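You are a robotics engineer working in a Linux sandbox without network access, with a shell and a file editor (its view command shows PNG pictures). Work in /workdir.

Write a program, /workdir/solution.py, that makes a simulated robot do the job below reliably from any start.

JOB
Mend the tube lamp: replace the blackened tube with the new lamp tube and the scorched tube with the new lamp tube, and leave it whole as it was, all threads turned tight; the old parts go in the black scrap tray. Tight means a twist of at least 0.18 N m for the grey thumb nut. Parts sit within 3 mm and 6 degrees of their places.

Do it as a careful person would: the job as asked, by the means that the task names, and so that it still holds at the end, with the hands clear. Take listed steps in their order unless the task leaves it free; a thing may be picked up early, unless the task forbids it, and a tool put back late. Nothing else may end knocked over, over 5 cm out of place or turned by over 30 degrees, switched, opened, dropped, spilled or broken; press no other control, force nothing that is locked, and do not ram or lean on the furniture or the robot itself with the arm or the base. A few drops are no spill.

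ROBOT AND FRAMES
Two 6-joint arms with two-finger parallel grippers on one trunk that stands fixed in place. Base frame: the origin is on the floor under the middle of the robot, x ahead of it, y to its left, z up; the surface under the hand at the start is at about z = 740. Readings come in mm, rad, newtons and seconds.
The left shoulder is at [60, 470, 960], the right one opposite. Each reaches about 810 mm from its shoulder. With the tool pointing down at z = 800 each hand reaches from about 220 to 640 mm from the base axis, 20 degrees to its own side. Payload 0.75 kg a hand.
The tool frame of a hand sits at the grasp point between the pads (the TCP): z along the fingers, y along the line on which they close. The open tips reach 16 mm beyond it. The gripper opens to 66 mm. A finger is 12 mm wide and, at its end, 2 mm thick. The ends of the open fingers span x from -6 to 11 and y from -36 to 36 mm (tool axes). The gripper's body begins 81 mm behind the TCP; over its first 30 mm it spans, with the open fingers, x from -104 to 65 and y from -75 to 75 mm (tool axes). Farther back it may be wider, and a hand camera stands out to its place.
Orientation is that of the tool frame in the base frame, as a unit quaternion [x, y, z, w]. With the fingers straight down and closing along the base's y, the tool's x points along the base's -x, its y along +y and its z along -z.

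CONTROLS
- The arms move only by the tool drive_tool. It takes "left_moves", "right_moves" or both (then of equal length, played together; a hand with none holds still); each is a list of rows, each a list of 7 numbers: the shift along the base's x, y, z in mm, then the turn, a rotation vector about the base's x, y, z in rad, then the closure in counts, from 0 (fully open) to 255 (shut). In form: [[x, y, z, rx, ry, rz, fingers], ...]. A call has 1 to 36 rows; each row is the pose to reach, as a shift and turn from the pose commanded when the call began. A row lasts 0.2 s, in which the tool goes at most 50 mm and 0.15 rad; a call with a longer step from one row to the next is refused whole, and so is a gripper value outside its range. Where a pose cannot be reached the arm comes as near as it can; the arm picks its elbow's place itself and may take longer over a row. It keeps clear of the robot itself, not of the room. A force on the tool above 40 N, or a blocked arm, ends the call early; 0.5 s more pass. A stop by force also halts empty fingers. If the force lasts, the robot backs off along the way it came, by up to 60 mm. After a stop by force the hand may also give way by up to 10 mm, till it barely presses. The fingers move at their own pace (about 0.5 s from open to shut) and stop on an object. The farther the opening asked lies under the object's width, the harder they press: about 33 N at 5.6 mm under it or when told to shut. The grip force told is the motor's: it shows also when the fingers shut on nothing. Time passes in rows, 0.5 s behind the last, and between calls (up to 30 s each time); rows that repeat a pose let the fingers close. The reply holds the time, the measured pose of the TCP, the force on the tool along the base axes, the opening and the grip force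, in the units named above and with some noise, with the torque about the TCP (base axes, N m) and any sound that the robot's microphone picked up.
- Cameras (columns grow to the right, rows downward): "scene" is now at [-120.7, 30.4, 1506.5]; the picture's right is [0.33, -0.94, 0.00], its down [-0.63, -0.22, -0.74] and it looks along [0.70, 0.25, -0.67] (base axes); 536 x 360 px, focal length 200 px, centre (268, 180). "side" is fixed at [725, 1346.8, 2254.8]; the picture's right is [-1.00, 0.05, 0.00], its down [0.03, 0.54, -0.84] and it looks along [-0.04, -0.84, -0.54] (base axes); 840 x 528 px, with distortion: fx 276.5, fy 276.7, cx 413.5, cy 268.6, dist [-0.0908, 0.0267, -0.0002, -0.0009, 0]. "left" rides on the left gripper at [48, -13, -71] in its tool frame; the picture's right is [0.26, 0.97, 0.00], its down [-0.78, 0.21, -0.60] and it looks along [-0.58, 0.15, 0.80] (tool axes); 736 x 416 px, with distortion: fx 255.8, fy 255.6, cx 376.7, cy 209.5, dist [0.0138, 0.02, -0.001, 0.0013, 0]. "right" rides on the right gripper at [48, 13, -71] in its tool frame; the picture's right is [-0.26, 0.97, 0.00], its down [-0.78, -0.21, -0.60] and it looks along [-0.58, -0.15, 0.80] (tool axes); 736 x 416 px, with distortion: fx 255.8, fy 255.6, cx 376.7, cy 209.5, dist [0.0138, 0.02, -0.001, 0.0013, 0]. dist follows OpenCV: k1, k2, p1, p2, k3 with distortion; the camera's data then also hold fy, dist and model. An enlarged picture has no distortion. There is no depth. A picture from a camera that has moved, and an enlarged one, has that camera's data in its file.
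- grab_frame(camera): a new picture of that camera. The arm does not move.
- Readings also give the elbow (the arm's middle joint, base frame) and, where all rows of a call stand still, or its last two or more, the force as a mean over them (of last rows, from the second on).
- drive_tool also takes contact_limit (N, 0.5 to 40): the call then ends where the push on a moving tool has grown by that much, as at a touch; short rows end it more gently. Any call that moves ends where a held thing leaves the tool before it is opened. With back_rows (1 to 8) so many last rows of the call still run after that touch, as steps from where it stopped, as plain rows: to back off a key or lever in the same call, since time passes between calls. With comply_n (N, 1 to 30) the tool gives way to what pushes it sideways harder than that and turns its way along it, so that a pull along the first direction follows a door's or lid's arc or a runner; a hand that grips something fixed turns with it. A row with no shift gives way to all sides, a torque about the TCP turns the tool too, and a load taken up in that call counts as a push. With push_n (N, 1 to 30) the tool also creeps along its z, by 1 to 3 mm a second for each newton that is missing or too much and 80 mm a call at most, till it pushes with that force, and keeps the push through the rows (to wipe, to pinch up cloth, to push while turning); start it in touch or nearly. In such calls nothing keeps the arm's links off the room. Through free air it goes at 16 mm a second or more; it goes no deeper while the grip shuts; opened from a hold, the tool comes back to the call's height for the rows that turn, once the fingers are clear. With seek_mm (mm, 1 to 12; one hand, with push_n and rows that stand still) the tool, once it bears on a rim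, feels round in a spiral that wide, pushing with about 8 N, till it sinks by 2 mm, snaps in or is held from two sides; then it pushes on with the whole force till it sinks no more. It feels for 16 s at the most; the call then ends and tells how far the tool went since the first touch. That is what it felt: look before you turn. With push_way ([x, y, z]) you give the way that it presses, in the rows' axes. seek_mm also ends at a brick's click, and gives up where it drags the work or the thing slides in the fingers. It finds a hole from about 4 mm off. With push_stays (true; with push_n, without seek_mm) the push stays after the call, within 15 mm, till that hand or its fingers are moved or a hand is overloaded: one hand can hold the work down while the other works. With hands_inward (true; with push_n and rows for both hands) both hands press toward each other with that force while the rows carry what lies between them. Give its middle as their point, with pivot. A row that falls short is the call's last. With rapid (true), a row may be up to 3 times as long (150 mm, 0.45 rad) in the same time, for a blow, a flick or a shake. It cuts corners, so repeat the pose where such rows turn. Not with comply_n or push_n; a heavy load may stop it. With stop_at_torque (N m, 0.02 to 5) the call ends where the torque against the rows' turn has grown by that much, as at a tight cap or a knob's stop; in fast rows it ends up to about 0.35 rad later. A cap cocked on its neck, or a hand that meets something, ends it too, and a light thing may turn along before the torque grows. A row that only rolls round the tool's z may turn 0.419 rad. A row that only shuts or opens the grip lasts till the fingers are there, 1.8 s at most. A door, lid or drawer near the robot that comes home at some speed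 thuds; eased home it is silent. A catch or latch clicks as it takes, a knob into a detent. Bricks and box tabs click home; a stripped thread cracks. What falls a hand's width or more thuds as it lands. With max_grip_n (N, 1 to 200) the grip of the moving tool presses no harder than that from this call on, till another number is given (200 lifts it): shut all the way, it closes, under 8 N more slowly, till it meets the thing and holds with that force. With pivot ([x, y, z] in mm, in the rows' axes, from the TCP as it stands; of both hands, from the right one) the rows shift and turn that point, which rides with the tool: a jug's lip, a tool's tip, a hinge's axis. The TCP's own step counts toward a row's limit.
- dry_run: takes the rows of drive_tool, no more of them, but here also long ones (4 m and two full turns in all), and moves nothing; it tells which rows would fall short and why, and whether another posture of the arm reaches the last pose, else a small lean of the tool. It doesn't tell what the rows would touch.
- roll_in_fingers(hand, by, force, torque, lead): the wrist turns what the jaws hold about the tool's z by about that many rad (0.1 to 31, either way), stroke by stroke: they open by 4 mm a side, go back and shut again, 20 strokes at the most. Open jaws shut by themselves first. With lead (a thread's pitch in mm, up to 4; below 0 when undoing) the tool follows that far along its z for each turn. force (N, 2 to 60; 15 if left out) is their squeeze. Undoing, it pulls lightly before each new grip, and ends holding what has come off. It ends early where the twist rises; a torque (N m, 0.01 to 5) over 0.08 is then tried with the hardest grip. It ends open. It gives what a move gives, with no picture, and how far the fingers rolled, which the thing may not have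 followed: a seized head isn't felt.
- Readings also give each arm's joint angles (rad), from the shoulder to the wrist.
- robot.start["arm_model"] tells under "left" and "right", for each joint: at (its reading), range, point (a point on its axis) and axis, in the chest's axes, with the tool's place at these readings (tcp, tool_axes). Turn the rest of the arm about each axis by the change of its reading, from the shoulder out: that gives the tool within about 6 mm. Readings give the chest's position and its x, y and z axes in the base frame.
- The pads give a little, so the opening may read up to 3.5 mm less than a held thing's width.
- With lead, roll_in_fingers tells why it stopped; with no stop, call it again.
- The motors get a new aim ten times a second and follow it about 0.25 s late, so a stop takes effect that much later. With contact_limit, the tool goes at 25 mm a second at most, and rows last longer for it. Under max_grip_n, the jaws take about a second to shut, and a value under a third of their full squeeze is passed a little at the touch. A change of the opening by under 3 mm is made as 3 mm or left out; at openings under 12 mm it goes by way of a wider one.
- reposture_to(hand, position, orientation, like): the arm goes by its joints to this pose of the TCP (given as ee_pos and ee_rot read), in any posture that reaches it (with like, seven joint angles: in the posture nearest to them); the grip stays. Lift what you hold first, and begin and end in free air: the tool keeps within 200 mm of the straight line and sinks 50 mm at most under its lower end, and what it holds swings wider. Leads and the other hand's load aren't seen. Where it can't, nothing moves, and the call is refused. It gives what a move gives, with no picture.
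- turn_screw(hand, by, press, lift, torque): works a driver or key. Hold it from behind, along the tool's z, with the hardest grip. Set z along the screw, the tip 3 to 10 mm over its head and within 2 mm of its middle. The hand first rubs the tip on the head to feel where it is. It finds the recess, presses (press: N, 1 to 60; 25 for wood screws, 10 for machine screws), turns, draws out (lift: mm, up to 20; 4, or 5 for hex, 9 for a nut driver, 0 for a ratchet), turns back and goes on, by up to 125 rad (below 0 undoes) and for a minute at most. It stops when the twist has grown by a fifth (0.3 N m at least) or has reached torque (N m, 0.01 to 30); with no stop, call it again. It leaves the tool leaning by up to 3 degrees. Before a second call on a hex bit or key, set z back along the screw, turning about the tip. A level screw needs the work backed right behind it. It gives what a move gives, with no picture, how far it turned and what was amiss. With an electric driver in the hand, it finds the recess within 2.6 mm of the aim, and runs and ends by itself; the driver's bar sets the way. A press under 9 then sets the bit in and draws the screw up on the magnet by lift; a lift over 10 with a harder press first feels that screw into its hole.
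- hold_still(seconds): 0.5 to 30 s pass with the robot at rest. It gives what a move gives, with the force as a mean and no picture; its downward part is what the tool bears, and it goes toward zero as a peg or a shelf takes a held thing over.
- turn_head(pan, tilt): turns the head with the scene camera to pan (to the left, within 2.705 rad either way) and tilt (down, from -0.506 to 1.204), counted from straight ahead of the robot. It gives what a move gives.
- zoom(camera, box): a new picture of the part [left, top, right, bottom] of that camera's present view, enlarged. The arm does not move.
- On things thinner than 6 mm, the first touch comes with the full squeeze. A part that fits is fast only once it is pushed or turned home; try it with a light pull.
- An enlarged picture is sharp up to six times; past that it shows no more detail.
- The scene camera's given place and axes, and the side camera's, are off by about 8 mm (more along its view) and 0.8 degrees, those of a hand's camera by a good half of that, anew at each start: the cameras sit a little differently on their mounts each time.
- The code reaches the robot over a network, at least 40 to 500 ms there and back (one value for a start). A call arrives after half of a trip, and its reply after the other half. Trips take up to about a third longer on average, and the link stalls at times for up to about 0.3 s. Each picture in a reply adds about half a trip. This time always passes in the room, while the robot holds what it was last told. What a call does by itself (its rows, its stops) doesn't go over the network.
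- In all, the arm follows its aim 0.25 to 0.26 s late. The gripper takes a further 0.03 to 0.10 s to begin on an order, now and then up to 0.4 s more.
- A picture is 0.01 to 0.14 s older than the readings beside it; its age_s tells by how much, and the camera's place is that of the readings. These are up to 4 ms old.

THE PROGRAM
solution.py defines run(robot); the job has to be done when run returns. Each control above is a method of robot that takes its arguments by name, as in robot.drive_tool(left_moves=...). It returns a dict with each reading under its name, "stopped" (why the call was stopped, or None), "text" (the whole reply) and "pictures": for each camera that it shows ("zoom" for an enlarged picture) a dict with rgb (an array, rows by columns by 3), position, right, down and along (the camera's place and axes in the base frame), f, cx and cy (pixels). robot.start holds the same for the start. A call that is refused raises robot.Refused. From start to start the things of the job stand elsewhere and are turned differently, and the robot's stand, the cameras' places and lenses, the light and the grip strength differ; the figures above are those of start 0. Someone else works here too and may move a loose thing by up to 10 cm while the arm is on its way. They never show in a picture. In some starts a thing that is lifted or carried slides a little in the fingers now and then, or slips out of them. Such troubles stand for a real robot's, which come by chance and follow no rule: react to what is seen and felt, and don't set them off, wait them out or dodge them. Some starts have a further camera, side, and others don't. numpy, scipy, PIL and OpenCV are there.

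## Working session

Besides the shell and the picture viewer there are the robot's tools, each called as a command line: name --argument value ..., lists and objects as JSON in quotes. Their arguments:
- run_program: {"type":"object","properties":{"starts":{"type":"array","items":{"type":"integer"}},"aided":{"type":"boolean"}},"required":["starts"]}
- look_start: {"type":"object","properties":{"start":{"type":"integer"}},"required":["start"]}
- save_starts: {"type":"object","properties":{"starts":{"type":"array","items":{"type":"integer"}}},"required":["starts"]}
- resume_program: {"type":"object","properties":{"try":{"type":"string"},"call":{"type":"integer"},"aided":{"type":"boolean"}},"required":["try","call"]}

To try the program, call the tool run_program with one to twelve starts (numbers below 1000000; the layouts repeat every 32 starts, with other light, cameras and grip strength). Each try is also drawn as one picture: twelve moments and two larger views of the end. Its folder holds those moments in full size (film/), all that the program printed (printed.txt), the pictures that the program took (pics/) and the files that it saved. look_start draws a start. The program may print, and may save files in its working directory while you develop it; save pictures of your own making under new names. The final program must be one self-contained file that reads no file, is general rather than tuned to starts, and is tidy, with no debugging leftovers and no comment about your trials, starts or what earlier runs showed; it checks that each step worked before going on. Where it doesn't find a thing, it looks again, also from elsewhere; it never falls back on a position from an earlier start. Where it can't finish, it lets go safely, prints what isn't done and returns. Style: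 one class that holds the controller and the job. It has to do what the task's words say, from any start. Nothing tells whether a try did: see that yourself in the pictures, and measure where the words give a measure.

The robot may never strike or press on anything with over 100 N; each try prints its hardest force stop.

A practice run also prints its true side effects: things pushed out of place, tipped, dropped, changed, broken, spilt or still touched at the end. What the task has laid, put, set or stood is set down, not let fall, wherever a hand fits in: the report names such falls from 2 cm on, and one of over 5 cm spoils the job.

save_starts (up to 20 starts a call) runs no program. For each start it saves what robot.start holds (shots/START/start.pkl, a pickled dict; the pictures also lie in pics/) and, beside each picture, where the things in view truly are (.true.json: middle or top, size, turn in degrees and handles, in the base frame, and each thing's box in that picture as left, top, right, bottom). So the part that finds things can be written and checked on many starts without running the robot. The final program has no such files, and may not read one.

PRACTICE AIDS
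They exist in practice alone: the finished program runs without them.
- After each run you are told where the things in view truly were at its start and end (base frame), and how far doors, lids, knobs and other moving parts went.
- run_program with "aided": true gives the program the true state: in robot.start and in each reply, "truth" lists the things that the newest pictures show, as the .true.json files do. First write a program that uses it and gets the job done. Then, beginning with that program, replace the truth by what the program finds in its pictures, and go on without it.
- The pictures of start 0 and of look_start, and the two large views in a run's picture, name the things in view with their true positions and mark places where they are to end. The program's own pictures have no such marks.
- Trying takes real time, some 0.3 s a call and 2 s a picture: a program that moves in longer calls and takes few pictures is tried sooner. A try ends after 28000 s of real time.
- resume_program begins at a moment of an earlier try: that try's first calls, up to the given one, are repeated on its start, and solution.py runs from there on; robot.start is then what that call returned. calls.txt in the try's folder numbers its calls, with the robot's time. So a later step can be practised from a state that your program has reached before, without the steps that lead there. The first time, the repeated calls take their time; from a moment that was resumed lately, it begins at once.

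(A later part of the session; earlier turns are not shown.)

```bash
cd /workdir && cat src/b_vision.py && cat src/c_models.py
```

```text
# ---------------------------------------------------------------- edge models and pictures

def edge(points, along, faces, radius=0.0, kind="edge"):
    """Samples of one edge. kind: edge, seam (a dark line), rim (dark to its left) or outline (of a cylinder)."""
    points = np.array(points, float)
    spread = lambda value: np.broadcast_to(np.array(value, float), points.shape)
    fill = lambda value: np.full(len(points), value)
    return dict(points=points, along=spread(along), face1=spread(faces[0]), face2=spread(faces[-1]),
                radius=fill(float(radius)), seam=fill(kind == "seam"), rim=fill(kind == "rim"),
                outline=fill(kind == "outline"),
                pitch=fill(np.linalg.norm(np.diff(points, axis=0), axis=1).mean()))


def line(start, end, faces, count, **options):
    start, end = np.array(start, float), np.array(end, float)
    steps = (np.arange(count)[:, None] + 0.5) / count
    return edge(start + steps * (end - start), unit(end - start), faces, **options)


def ring(centre, radius, count):
    angles = np.arange(count) * 2 * np.pi / count
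    radial = np.c_[np.cos(angles), np.sin(angles), 0 * angles]
    return edge(centre + radius * radial, np.cross(Z, radial), [Z])


def model(edges, solids=(), centre=(0, 0, 0)):
    fields = {key: np.concatenate([e[key] for e in edges]) for key in edges[0]}
    return Record(solids=[np.array(s, float) for s in solids], centre=np.array(centre, float), **fields)


def hidden(points, eye, solids):
    sight = eye - points
    sight[abs(sight) < 1e-6] = 1e-6
    length = np.linalg.norm(sight, axis=1)
    result = np.zeros(len(points), bool)
    for low, high in solids:
        a, b = (low + 0.7 - points) / sight, (high - 0.7 - points) / sight
        enter, leave = np.minimum(a, b).max(1), np.maximum(a, b).min(1)
        result |= (leave > np.maximum(enter, 0)) & (enter < 1) & (leave * length > 1.5)
    return result


def seen_from(shape, eye):
    """The model's edge points as they appear from an eye, and which of them show."""
    sight = unit(eye - shape.points)
    a, b = (sight * shape.face1).sum(1), (sight * shape.face2).sum(1)
    outward = unit(np.cross(sight, shape.along))
    outward *= np.where(((shape.face1 + shape.face2) * outward).sum(1) < 0, -1, 1)[:, None]
    shows = np.where(shape.radius != 0, (np.minimum(a, b) < 0.1) & (np.maximum(a, b) > -0.1),
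                     np.maximum(a, b) > 0.08) | shape.outline
    points = shape.points + outward * shape.radius[:, None]
    return points, shows & ~hidden(points, eye, shape.solids)


def make_view(picture, pose):
    image = cv2.GaussianBlur(np.ascontiguousarray(picture["rgb"], np.uint8), (0, 0), 0.8)
    return Record(pose=pose, image=image, size=np.array(image.shape[1::-1]),
                  focal=np.array([picture["f"], picture.get("fy", picture["f"])], float),
                  centre=np.array([picture["cx"], picture["cy"]]) - 0.5,
                  lens=np.array(picture.get("dist", np.zeros(5)), float),
                  blocked=np.zeros(image.shape[:2], np.uint8))


def pixels(view, points):
    local = apply(inverse(view.pose), points)
    depth = np.maximum(local[..., 2], 2.0)
    x, y, k = local[..., 0] / depth, local[..., 1] / depth, view.lens
    r = np.minimum(x * x + y * y, 4)
    scale = 1 + r * (k[0] + r * k[1])
    return np.stack([x * scale + 2 * k[2] * x * y + k[3] * (r + 2 * x * x),
                     y * scale + k[2] * (r + 2 * y * y) + 2 * k[3] * x * y], -1) * view.focal + view.centre


def in_picture(view, spots, margin=4):
    return ((spots > margin) & (spots < view.size - 1 - margin)).all(-1)


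def is_clear(view, spots):
    cells = np.clip(spots, 0, view.size - 1).astype(int)
    return in_picture(view, spots) & (view.blocked[cells[..., 1], cells[..., 0]] == 0)


def block(view, points):
    """Mark what the convex hull of the points covers in a view."""
    spots = np.clip(pixels(view, points), -20000, 20000)
    cv2.fillConvexPoly(view.blocked, cv2.convexHull(spots.astype(np.int32)), 1)


def project(view, shape, pose):
    points, shows = seen_from(shape, apply(inverse(pose), view.pose[:3, 3]))
    world = apply(pose, points)
    depth = apply(inverse(view.pose), world)[:, 2]
    spots = pixels(view, world)
    tangent = pixels(view, world + shape.along @ pose[:3, :3].T) - spots
    length = np.linalg.norm(tangent, axis=1)
    index = np.flatnonzero(shows & (depth > 20) & (length * depth > 0.2 * view.focal[0]) & in_picture(view, spots))
    return Record(total=shows.sum(), points=points[index], spots=spots[index], seam=shape.seam[index], rim=shape.rim[index],
                  normal=unit(tangent[index])[:, ::-1] * [-1, 1], clear=is_clear(view, spots[index]),
                  weight=np.minimum(1, length * shape.pitch / 5)[index])


def find_edges(view, samples, reach):
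    """The four strongest edges across each sample: their places along its normal, and a belief in each."""
    steps = np.arange(-reach - 2, reach + 3)
    grid = (samples.spots[:, None] + steps[:, None] * samples.normal[:, None]).astype(np.float32)
    side = (samples.normal[:, None, ::-1] * [1, -1]).astype(np.float32)
    profile = np.mean([cv2.remap(view.image, grid + k * side, None, cv2.INTER_LINEAR, borderMode=cv2.BORDER_REPLICATE)
                       for k in (-3, -1.5, 0, 1.5, 3)], axis=0, dtype=np.float32)
    blocked = cv2.remap(view.blocked, grid, None, cv2.INTER_NEAREST, borderValue=1)[:, 2:-2]
    grey = np.pad(profile.mean(2), ((0, 0), (1, 1)), "edge")
    strength = np.where(samples.seam[:, None], np.minimum(grey[:, 4:], grey[:, :-4]) - grey[:, 2:-2],
                        np.linalg.norm(profile[:, 2:] - profile[:, :-2], axis=2) / 2)
    strength = np.where(samples.rim[:, None], grey[:, 3:-1] - grey[:, 1:-3] - 8, strength)
    a, b, c = strength[:, :-2], strength[:, 1:-1], strength[:, 2:]
    peaks = np.where((b >= a) & (b > c) & (b > 2) & (blocked == 0), b, 0) * samples.clear[:, None]
    places = steps[2:-2] + 0.5 * (a - c) / np.minimum(a - 2 * b + c, -1e-6)
    best = np.argsort(-peaks, axis=1)[:, :4]
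    peaks = np.take_along_axis(peaks, best, 1)
    samples.found = (samples.spots * samples.normal).sum(1)[:, None] + np.take_along_axis(places, best, 1)
    samples.belief = peaks / (peaks + 5)
    samples.washed_out = profile.min((1, 2)) > 240


def track(views, shape, guess, doubt, reaches=(14, 7, 4, 3), start=None):
    """Fit a model's pose to the edges in the views. doubt: mm and degrees along the model's axes.

    The result tells the share of the edges in view that match, and how much of the whole model they cover."""
    prior = np.diag(1 / np.r_[doubt[:3], np.radians(doubt[3:])] ** 2)
    pose = guess if start is None else start
    offset = about(-shape.centre, inverse(guess) @ pose)
    x = np.r_[offset[:3, 3], rotvec(offset)]
    for reach in reaches:
        used = [(view, project(view, shape, pose)) for view in views]
        used = [(view, s) for view, s in used if s.clear.sum() > 3]
        if not used:
            return Record(pose=guess, score=0.0, share=0.0, support=0.0, cover=0.0, spread=np.array(doubt))
        for view, s in used:
            find_edges(view, s, reach)
        for blur in np.geomspace(reach * 0.6, max(reach * 0.22, 0.7), 5):
            matrix, pull = prior.copy(), -prior @ x
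            for view, s in used:
                probes = s.points + np.vstack([np.zeros(3), 0.1 * np.eye(3)])[:, None]
                across = (pixels(view, apply(pose, probes)) * s.normal).sum(2)
                slope = (across[1:] - across[0]).T / 0.1
                s.rows = np.c_[slope, np.cross(s.points - shape.centre, slope)]
                s.miss = s.found - across[0][:, None]
                match = s.belief * np.exp(-0.5 * (s.miss / blur) ** 2)
                s.match = match / (match.sum(1)[:, None] + 0.15)
                weight = 0.3 * s.weight / blur ** 2
                matrix += s.rows.T @ (s.rows * (weight * s.match.sum(1))[:, None])
                pull += s.rows.T @ (weight * (s.match * s.miss).sum(1))
            x = x + np.linalg.solve(matrix, pull)
            pose = guess @ about(shape.centre, shift(*x[:3]) @ rotation(x[3:]))
    match = np.concatenate([s.match.max(1) for _, s in used])
    weight = np.concatenate([s.weight * s.clear * np.where(s.washed_out & (s.match.max(1) < 0.5), 0.25, 1) for _, s in used])
    support = weight @ (match > 0.5)
    return Record(pose=pose, score=weight @ (1.5 * match - 0.5) - 0.5 * x @ prior @ x, support=support,
                  share=support / weight.sum(), cover=(match > 0.5).sum() / sum(s.total for _, s in used),
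                  spread=np.sqrt(np.diag(np.linalg.inv(matrix))) * [1, 1, 1, 57.3, 57.3, 57.3])


def edge_maps(image, blocked, blur):
    """For eight directions, how much of an edge with that normal lies near each pixel."""
    gx, gy = cv2.Sobel(image, cv2.CV_32F, 1, 0) / 8, cv2.Sobel(image, cv2.CV_32F, 0, 1) / 8
    total = np.sqrt((gx ** 2 + gy ** 2).sum(2))
    maps = []
    for angle in np.arange(8) * np.pi / 8:
        part = np.linalg.norm(gx * np.float32(np.cos(angle)) + gy * np.float32(np.sin(angle)), axis=2)
        part = np.where((part > 0.93 * total) & (blocked == 0), part / (part + 6), 0).astype(np.float32)
        maps.append(cv2.GaussianBlur(cv2.dilate(part, np.ones((3, 3))), (0, 0), blur))
    return np.array(maps)


def direction_bins(normals):
    return np.round(np.arctan2(normals[:, 1], normals[:, 0]) / np.pi * 8).astype(int) % 8


def peaks_of(score, count, apart=9):
    rows, columns = np.nonzero(score == cv2.dilate(score, np.ones((apart, apart))))
    order = np.argsort(-score[rows, columns])[:count]
    return list(zip(rows[order], columns[order]))


def locate(view, shape, guess, doubt, reach=30, swing=False):
    """Like track, but first slides the model over the picture by up to `reach` pixels.

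    With swing, the camera's own turn is in doubt as well as the thing's place."""
    maps = np.pad(edge_maps(view.image, view.blocked, 2), ((0, 0), (reach, reach), (reach, reach)))
    eye, centre = view.pose[:3, 3], apply(guess, shape.centre)
    sight, leeway = unit(centre - eye), guess[:3, :3] * doubt[:3]
    slope = (pixels(view, centre + 0.01 * leeway.T) - pixels(view, centre)).T / 0.01
    gain = leeway @ np.linalg.pinv(slope)
    depth_step = sight * min(10, 1 / norm(np.linalg.solve(leeway, sight)))
    starts = []
    for nearer in (0, -1, 1):
        for spin in (0, -doubt[5], doubt[5]):
            base = shift(*nearer * depth_step) @ guess @ about(shape.centre, turn(Z, spin))
            s = project(view, shape, base)
            score = np.zeros((2 * reach + 1, 2 * reach + 1), np.float32)
            for (u, v), k, weight in zip(s.spots.astype(int) + reach, direction_bins(s.normal), s.weight):
                score += weight * maps[k, v - reach:v + reach + 1, u - reach:u + reach + 1]
            for v, u in peaks_of(score, 3):
                slide = gain @ [u - reach, v - reach]
                starts.append((score[v, u], shift(*slide) @ base))
                if swing:
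                    starts.append((score[v, u], about(eye, rotation(np.cross(sight, unit(centre + slide - eye)))) @ base))
    starts = [guess] + [pose for _, pose in sorted(starts, key=lambda start: -start[0])[:16 if swing else 8]]
    best = max((track([view], shape, guess, doubt, (8, 4, 3), start) for start in starts), key=lambda fit: fit.score)
    return max(best, track([view], shape, guess, doubt, start=best.pose), key=lambda fit: fit.score)


def top_view(view, height, low, high, cell):
    """The view laid on a level plane: the picture, and where it shows nothing."""
    xs, ys = np.meshgrid(np.arange(low[0], high[0], cell), np.arange(low[1], high[1], cell))
    points = np.dstack([xs, ys, np.full(xs.shape, height)])
    spots = pixels(view, points)
    steep = unit(view.pose[:3, 3] - points)[..., 2] > 0.5
    shown = is_clear(view, spots) & steep & (apply(inverse(view.pose), points)[..., 2] > 20)
    return cv2.remap(view.image, spots.astype(np.float32), None, cv2.INTER_LINEAR), (~shown).astype(np.uint8)


def search(view, shape, low, high, yaws, cell, count, floor=TABLE):
    """Places where a model might stand on a floor, from a view laid on the plane of its top."""
    level = shape.centre[2]
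    points, shows = seen_from(shape, shape.centre + 2000 * Z)
    shows &= (abs(points[:, 2] - level) < 10) & (abs(shape.along[:, 2]) < 0.5)
    margin = int(np.linalg.norm(points[shows, :2], axis=1).max() / cell) + 2
    image, blind = top_view(view, floor + level, np.array(low) - margin * cell, np.array(high) + margin * cell, cell)
    blind = cv2.dilate(blind, np.ones((3, 3)))
    maps = np.where(blind, np.float32(0.08), edge_maps(image, blind, 1.5))
    height, width = np.array(blind.shape) - 2 * margin
    scores = np.zeros((len(yaws), height, width), np.float32)
    for score, yaw in zip(scores, yaws):
        spots = np.round(apply(turn(Z, yaw), points[shows])[:, :2] / cell).astype(int) + margin
        bins = direction_bins(apply(turn(Z, yaw + 90), shape.along[shows]))
        for (u, v), k, pitch in zip(spots, bins, shape.pitch[shows]):
            score += np.float32(pitch) * maps[k, v:v + height, u:u + width]
    return [shift(low[0] + u * cell, low[1] + v * cell, floor) @ turn(Z, yaws[scores[:, v, u].argmax()])
            for v, u in peaks_of(scores.max(0), count, 5)]


def tint(colours):
    """Redness and yellowness, whatever the brightness."""
    return -np.diff(np.log(np.asarray(colours) + 8.0), axis=-1)


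def wood_likeness(views, lamp):
    """For one camera's views laid on the table: near 1 where they show wood, less elsewhere, nan where blind."""
    label = apply(lamp, [[s * 115, y, FLANGE] for s in SIDES for y in (105, 120, 135)])
    white = np.median(tint(np.concatenate([sample(view, label) for view in views] + [[[200] * 3]])), axis=0)
    tints = []
    for view in views:
        view = Record(**{**vars(view), "blocked": view.blocked.copy()})
        block(view, apply(lamp, corners(*LAMP_BOX)))
        image, blind = top_view(view, TABLE, MAP_LOW, MAP_HIGH, MAP_CELL)
        tints.append(np.where((blind | (image.min(2) > 215))[..., None], np.nan, tint(image) - white).astype(np.float32))
    tints = np.array(tints)
    middle = tints[:, (abs(MAP_POINTS[..., :2] - [450, 150]) < [150, 500]).all(2)].reshape(-1, 2)
    wood = np.median(middle[middle[:, 1] > np.nanmedian(middle[:, 1])], axis=0)
    return (tints @ wood - abs(tints @ [wood[1], -wood[0]])) / (wood @ wood)


def sample(view, points):
    spots = pixels(view, points)
    cells = spots[is_clear(view, spots)].round().astype(int)
    return view.image[cells[:, 1], cells[:, 0]]



# ---------------------------------------------------------------- the things
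# The lamp's frame, which its seated hood and reflector share, has its origin on the table between the two studs,
# x to the lamp's right and y to its rear.

SIDES = (-1, 1)
STUD_X, STUD_TOP, FLANGE = 122.0, 119.0, 108.0
NUT_WIDTH, NUT_HEIGHT = 24.5, 14.0
BASE_WIDTH, GLASS_WIDTH = 30.8, 25.5
SLOTS = [shift(x, 60, 22) for x in (-29, 29)]
SOCKETS = [shift(x, 85, 66) for x in (-75, -25, 25, 75)]
LAMP_BOX = (-135, -87, 0), (135, 153, 118)
HOOD_BOX = (-133, -85, 88.5), (133, 85, 134)
REFLECTOR_BOX = (-113, -75, 57), (113, 75, 99)
TRAY_BOX = (-66, -105, 0), (66, 105, 29)
TUBE_BOX = (-16, -140, -10), (16, 13, 10)
NUT_BOX = (-13, -13, 0), (13, 13, 14)


def finger_model(width):
    edges, inner = [], width / 2
    for s in SIDES:
        edges += [line([-2.7, s * (inner + 0.4), 12], [-22.9, s * (inner + 5.9), -44], [Z], 30, kind="outline"),
                  line([8.7, s * (inner + 2.8), 14.2], [15.1, s * (inner + 16), -17], [Z], 24, kind="outline"),
                  line([0.1, s * inner, 15.95], [6.9, s * inner, 15.95], [Z], 8, kind="outline")]
    return model(edges)


def finger_hulls(width):
    blade = [[-1, -0.7, 17], [10.5, -0.7, 17], [10.5, 3, 17], [17, 16, -14], [20, 22, -35], [19, 4.5, -35],
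             [-29, 6, -58], [-29, 20, -58]]
    root = [[18, 5, -30], [18, 28, -30], [25, 5, -38], [25, 28, -38], [27, 6, -50], [27, 32, -50],
            [22, 7, -62], [26, 45, -64], [-29, 7, -62], [-29, 45, -62]]
    return [(np.array(hull) + [TIPS[0, 0], width / 2, 0]) * [1, s, 1] for s in SIDES for hull in (blade, root)]


def box_edges(low, high, radius=0.0, pitch=3.0):
    """The twelve edges of a box, rounded by a radius."""
    middle, half = (np.array(low) + high) / 2, (np.array(high) - low) / 2 - radius
    edges = []
    for along, a, b in ((X, Y, Z), (Y, Z, X), (Z, X, Y)):
        count = max(3, int(2 * round(half @ along) / pitch))
        for s, t in product(SIDES, SIDES):
            edges.append(line(middle + half * (s * a + t * b - along), middle + half * (s * a + t * b + along),
                              [s * a, t * b], count, radius=radius))
    return edges


def hood_edges():
    """Two flat flanges, an arch between them, a lip all round and a handle on top."""
    wide, deep, seam, arch, lip = 132.3, 83.7, 110.0, 7.6, 89.0
    across = np.linspace(-0.97, 0.97, 40)
    edges = []
    for s in SIDES:
        edges += [line([s * wide, -deep, FLANGE], [s * wide, deep, FLANGE], [Z, s * X], 30),
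                  line([s * wide, -deep, lip], [s * wide, deep, lip], [s * X], 20),
                  line([s * seam, -deep, FLANGE], [s * seam, deep, FLANGE], [Z], 24, kind="seam"),
                  line([-36.5, s * 5.1, 130], [36.5, s * 5.1, 130], [Z, s * Y], 14, radius=4),
                  line([s * 35.5, -7.1, 130], [s * 35.5, 7.1, 130], [Z, s * X], 4, radius=4),
                  edge(np.c_[across * seam, 0 * across + s * deep, FLANGE + arch * (1 - across ** 2)], X, [Z, s * Y]),
                  line([-wide, s * deep, lip], [wide, s * deep, lip], [s * Y], 40)]
        edges += [line([s * seam, t * deep, FLANGE], [s * wide, t * deep, FLANGE], [Z, t * Y], 5) for t in SIDES]
    solids = [([-wide, -deep, lip], [wide, deep, FLANGE]), ([-39.5, -9.1, 110], [39.5, 9.1, 133]),
              ([-70, -deep, 100], [70, deep, FLANGE + 0.7 * arch])]
    return edges, solids


def rear_edges():
    """The housing behind the hood, with the label on its top."""
    wide, back, top, label = 130.6, 149.1, 108.3, 100.2
    edges = [line([3 - wide, back - 2, top - 2], [wide - 3, back - 2, top - 2], [Z, Y], 40, radius=2)]
    edges += [line([-label, y, top], [label, y, top], [Z], 30) for y in (96.2, 141.2)]
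    for s in SIDES:
        edges += [line([s * (wide - 2), 86.7, top - 2], [s * (wide - 2), back - 3, top - 2], [Z, s * X], 12, radius=2),
                  line([s * label, 96.2, top], [s * label, 141.2, top], [Z], 8)]
    return edges, [([-wide, 82.7, 0], [wide, back, top])]


def frame_edges():
    """The side walls with their studs, and the bar across the front."""
    outer, inner, deep, top = 132.0, 113.6, 84.0, 87.7
    edges = [line([-outer, -deep, top], [outer, -deep, top], [Z, -Y], 40),
             line([-105, -76.7, 88.5], [105, -76.7, 88.5], [Z, Y], 34)]
    solids = [([-outer, -deep, 80], [outer, -76.7, 88.5])]
    for s in SIDES:
        edges += [line([s * outer, -deep, top], [s * outer, deep, top], [Z, s * X], 30),
                  line([s * inner, -75, top], [s * inner, 80, top], [Z, -s * X], 30)]
        edges += [line([s * STUD_X, 0, top + 4], [s * STUD_X, 0, STUD_TOP - 1], [ZERO], 6, radius=3 * t, kind="outline")
                  for t in SIDES]
        solids.append(np.sort([[s * inner, -deep, 0], [s * outer, deep, top]], 0))
    return edges, solids


def tube_edges(with_plug=False):
    """The tube, with the origin where its plug leaves its base and the plug along y."""
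    base, plug = ([-16, -24, -10], [16, 0, 10]), ([-6.6, 0, -5.4], [6.6, 13, 5.4])
    edges = box_edges(*base, radius=3, pitch=2.7) + box_edges(*plug, pitch=2.7) * with_plug
    glass = []
    for x in (-7.2, 7.2):
        edges += [line([x, -26, 0], [x, -135, 0], [ZERO], 24, radius=6 * t, kind="outline") for t in SIDES]
        edges.append(line([x - 3, -137, 0], [x + 3, -137, 0], [-Y], 3, radius=3, kind="outline"))
        glass.append(([x - 4.6, -138, -4.6], [x + 4.6, -24, 4.6]))
    return edges, [base, plug, *glass]


def reflector_edges():
    wide, deep, top = 112.8, 74.6, 84.5
    handle = [-25, -4, top], [25, 4, 98.9]
    edges = box_edges(*handle)
    for s in SIDES:
        edges += [line([s * wide, -deep, top], [s * wide, deep, top], [Z], 30),
                  line([-wide, s * deep, top], [wide, s * deep, top], [Z], 44)]
    return edges, [handle]


def moved(edges, solids, offset):
    return [{**e, "points": e["points"] + offset} for e in edges], [np.array(s) + offset for s in solids]


def assembly(parts, centre):
    return model(sum((edges for edges, _ in parts), []), sum((solids for _, solids in parts), []), centre)


def closed_lamp():
    return assembly([hood_edges(), rear_edges()], (0, 0, FLANGE))


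def open_lamp(sockets=(), reflector=False):
    """The lamp without its hood, with its reflector or with tubes in the given sockets."""
    tubes = [moved(*tube_edges(), SOCKETS[k][:3, 3]) for k in sockets]
    return assembly([frame_edges(), rear_edges(), *tubes] + [reflector_edges()] * reflector, (0, 20, 88))


def hood_model():
    edges, solids = hood_edges()
    return model(edges + [ring([s * STUD_X, 0, FLANGE], 3.2, 10) for s in SIDES], solids, (0, 0, FLANGE))


def reflector_model():
    return model(*reflector_edges(), (0, 0, 86))


def tube_model(with_plug=True):
    return model(*tube_edges(with_plug), (0, -12, 0))


def nut_model():
    return model([ring(NUT_HEIGHT * Z, NUT_WIDTH / 2, 32), ring(NUT_HEIGHT * Z, 3.3, 10)], centre=NUT_HEIGHT * Z)


def scrap_model():
    """The black tray: the inside of its rim and the outside of its foot."""
    edges = []
    for out, half, length in ((X, 64, 104), (Y, 104, 64)):
        for way in (-out, out):
            along = (length - 10) * np.cross(Z, way)
            for middle, face in ((half * way + 29 * Z, 0.15 * Z - way), ((half - 0.5) * way, way)):
                edges.append(line(middle - along, middle + along, [face], round(length / 20) * 8, kind="rim"))
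    return model(edges, centre=(0, 0, 29))


def stock_model():
    """The blue tray with the new tubes in it."""
    edges = []
    for across, along, half, length in ((X, Y, 65, 90), (Y, X, 100, 55)):
        for out in (-across, across):
            for inset, z, faces in ((0, 11.5, [Z, out]), (3, 11.5, [Z, -out]), (2, 0, [out])):
                middle = (half - inset) * out + z * Z
                edges.append(line(middle - length * along, middle + length * along, faces, length // 3 + 3))
    return assembly([(edges, []), *[moved(*tube_edges(with_plug=True), slot[:3, 3]) for slot in SLOTS]], (0, 0, 20))
```

```bash
cd /workdir && cat mk.sh final.sh rep.py; ls; ls dev; cat dev/all.py; ls -d */ | head -30; ls tries* 2>/dev/null | tail -15
```

```text
#!/bin/bash
# usage: mk.sh dev/xN.py [state.pkl] -> solution.py with dev tail
cat src/[a-y]_*.py dev/devlib.py > lib.py; cp lib.py solution.py
if [ -n "$2" ]; then python3 -c "
import base64,zlib,sys; print('STATE=%r'%base64.b64encode(zlib.compress(open('$2','rb').read())))" >> solution.py; fi
cat $1 >> solution.py; python3 -m py_compile solution.py
#!/bin/bash
# final build -> $1 (default solution.py)
out=${1:-solution.py}
{ cat src/[a-y]_*.py | grep -v '#D$'; printf '\n\ndef run(robot):\n    Mender(robot).mend()\n'; } > $out
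python3 -m py_compile $out && python3 chk.py $out; wc -l $out; awk 'length>120' $out | wc -l
def rep(f,a,b,n=1):
    s=open(f).read(); assert s.count(a)>=1,('missing',a[:60]); assert n==0 or s.count(a)==n,('count',s.count(a),a[:60]); open(f,'w').write(s.replace(a,b))
def meth(f,name,new):
    """replace def name (method or function) by new text"""
    import re
    s=open(f).read(); m=re.search(r'^( *)def '+name+r'\(',s,re.M); assert m,name
    ind=len(m.group(1)); e=re.search(r'\n+(?= {0,%d}\S)|\Z'%ind,s[m.end():]); 
    open(f,'w').write(s[:m.start()]+new.strip('\n')+s[m.end()+e.start():]+('' if e.group(0) else '\n'))
__pycache__
chk.py
dev
e.py
ev.sh
final.sh
fit.py
geo.py
kin.py
kin_data.pkl
lay.py
lib.py
maps.pkl
mdl.py
mk.sh
off.py
off2.py
old
pics
py
rep.py
runs
s73_314.pkl
sh.py
sheet.py
shots
solution.py
src
src_ctx5
src_ctx6
src_ctx7
src_ctx9
start0
summ.py
t1.py
t10.py
t11.py
t12.py
t13.py
t14.py
t15.py
t16.py
t17.py
t18.py
t19.py
t2.py
t20.py
t21.py
t22.py
t23.py
t24.py
t25.py
t26.py
t27.py
t28.py
t29.py
t3.py
t30.py
t31.py
t32.py
t33.py
t34.py
t35.py
t36.py
t37.py
t38.py
t39.py
t4.py
t40.py
t41.py
t42.py
t5.py
t6.py
t7.py
t8.py
t9.py
trk.py
truth.py
v
wood.pkl
all.py
devlib.py
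e1.py
e2.py
e3.py
e4.py
e5.py
e6.py
e7.py
kin_part.py
lib0.py
x1.py
x10.py
x2.py
x3.py
x4.py
x5.py
x50.py
x51.py
x6.py
x60.py
x7.py
x8.py
x9.py
def run(robot):
    develop(robot, lambda m: m.mend())
__pycache__/
dev/
old/
pics/
runs/
shots/
src/
src_ctx5/
src_ctx6/
src_ctx7/
src_ctx9/
start0/
v/
```

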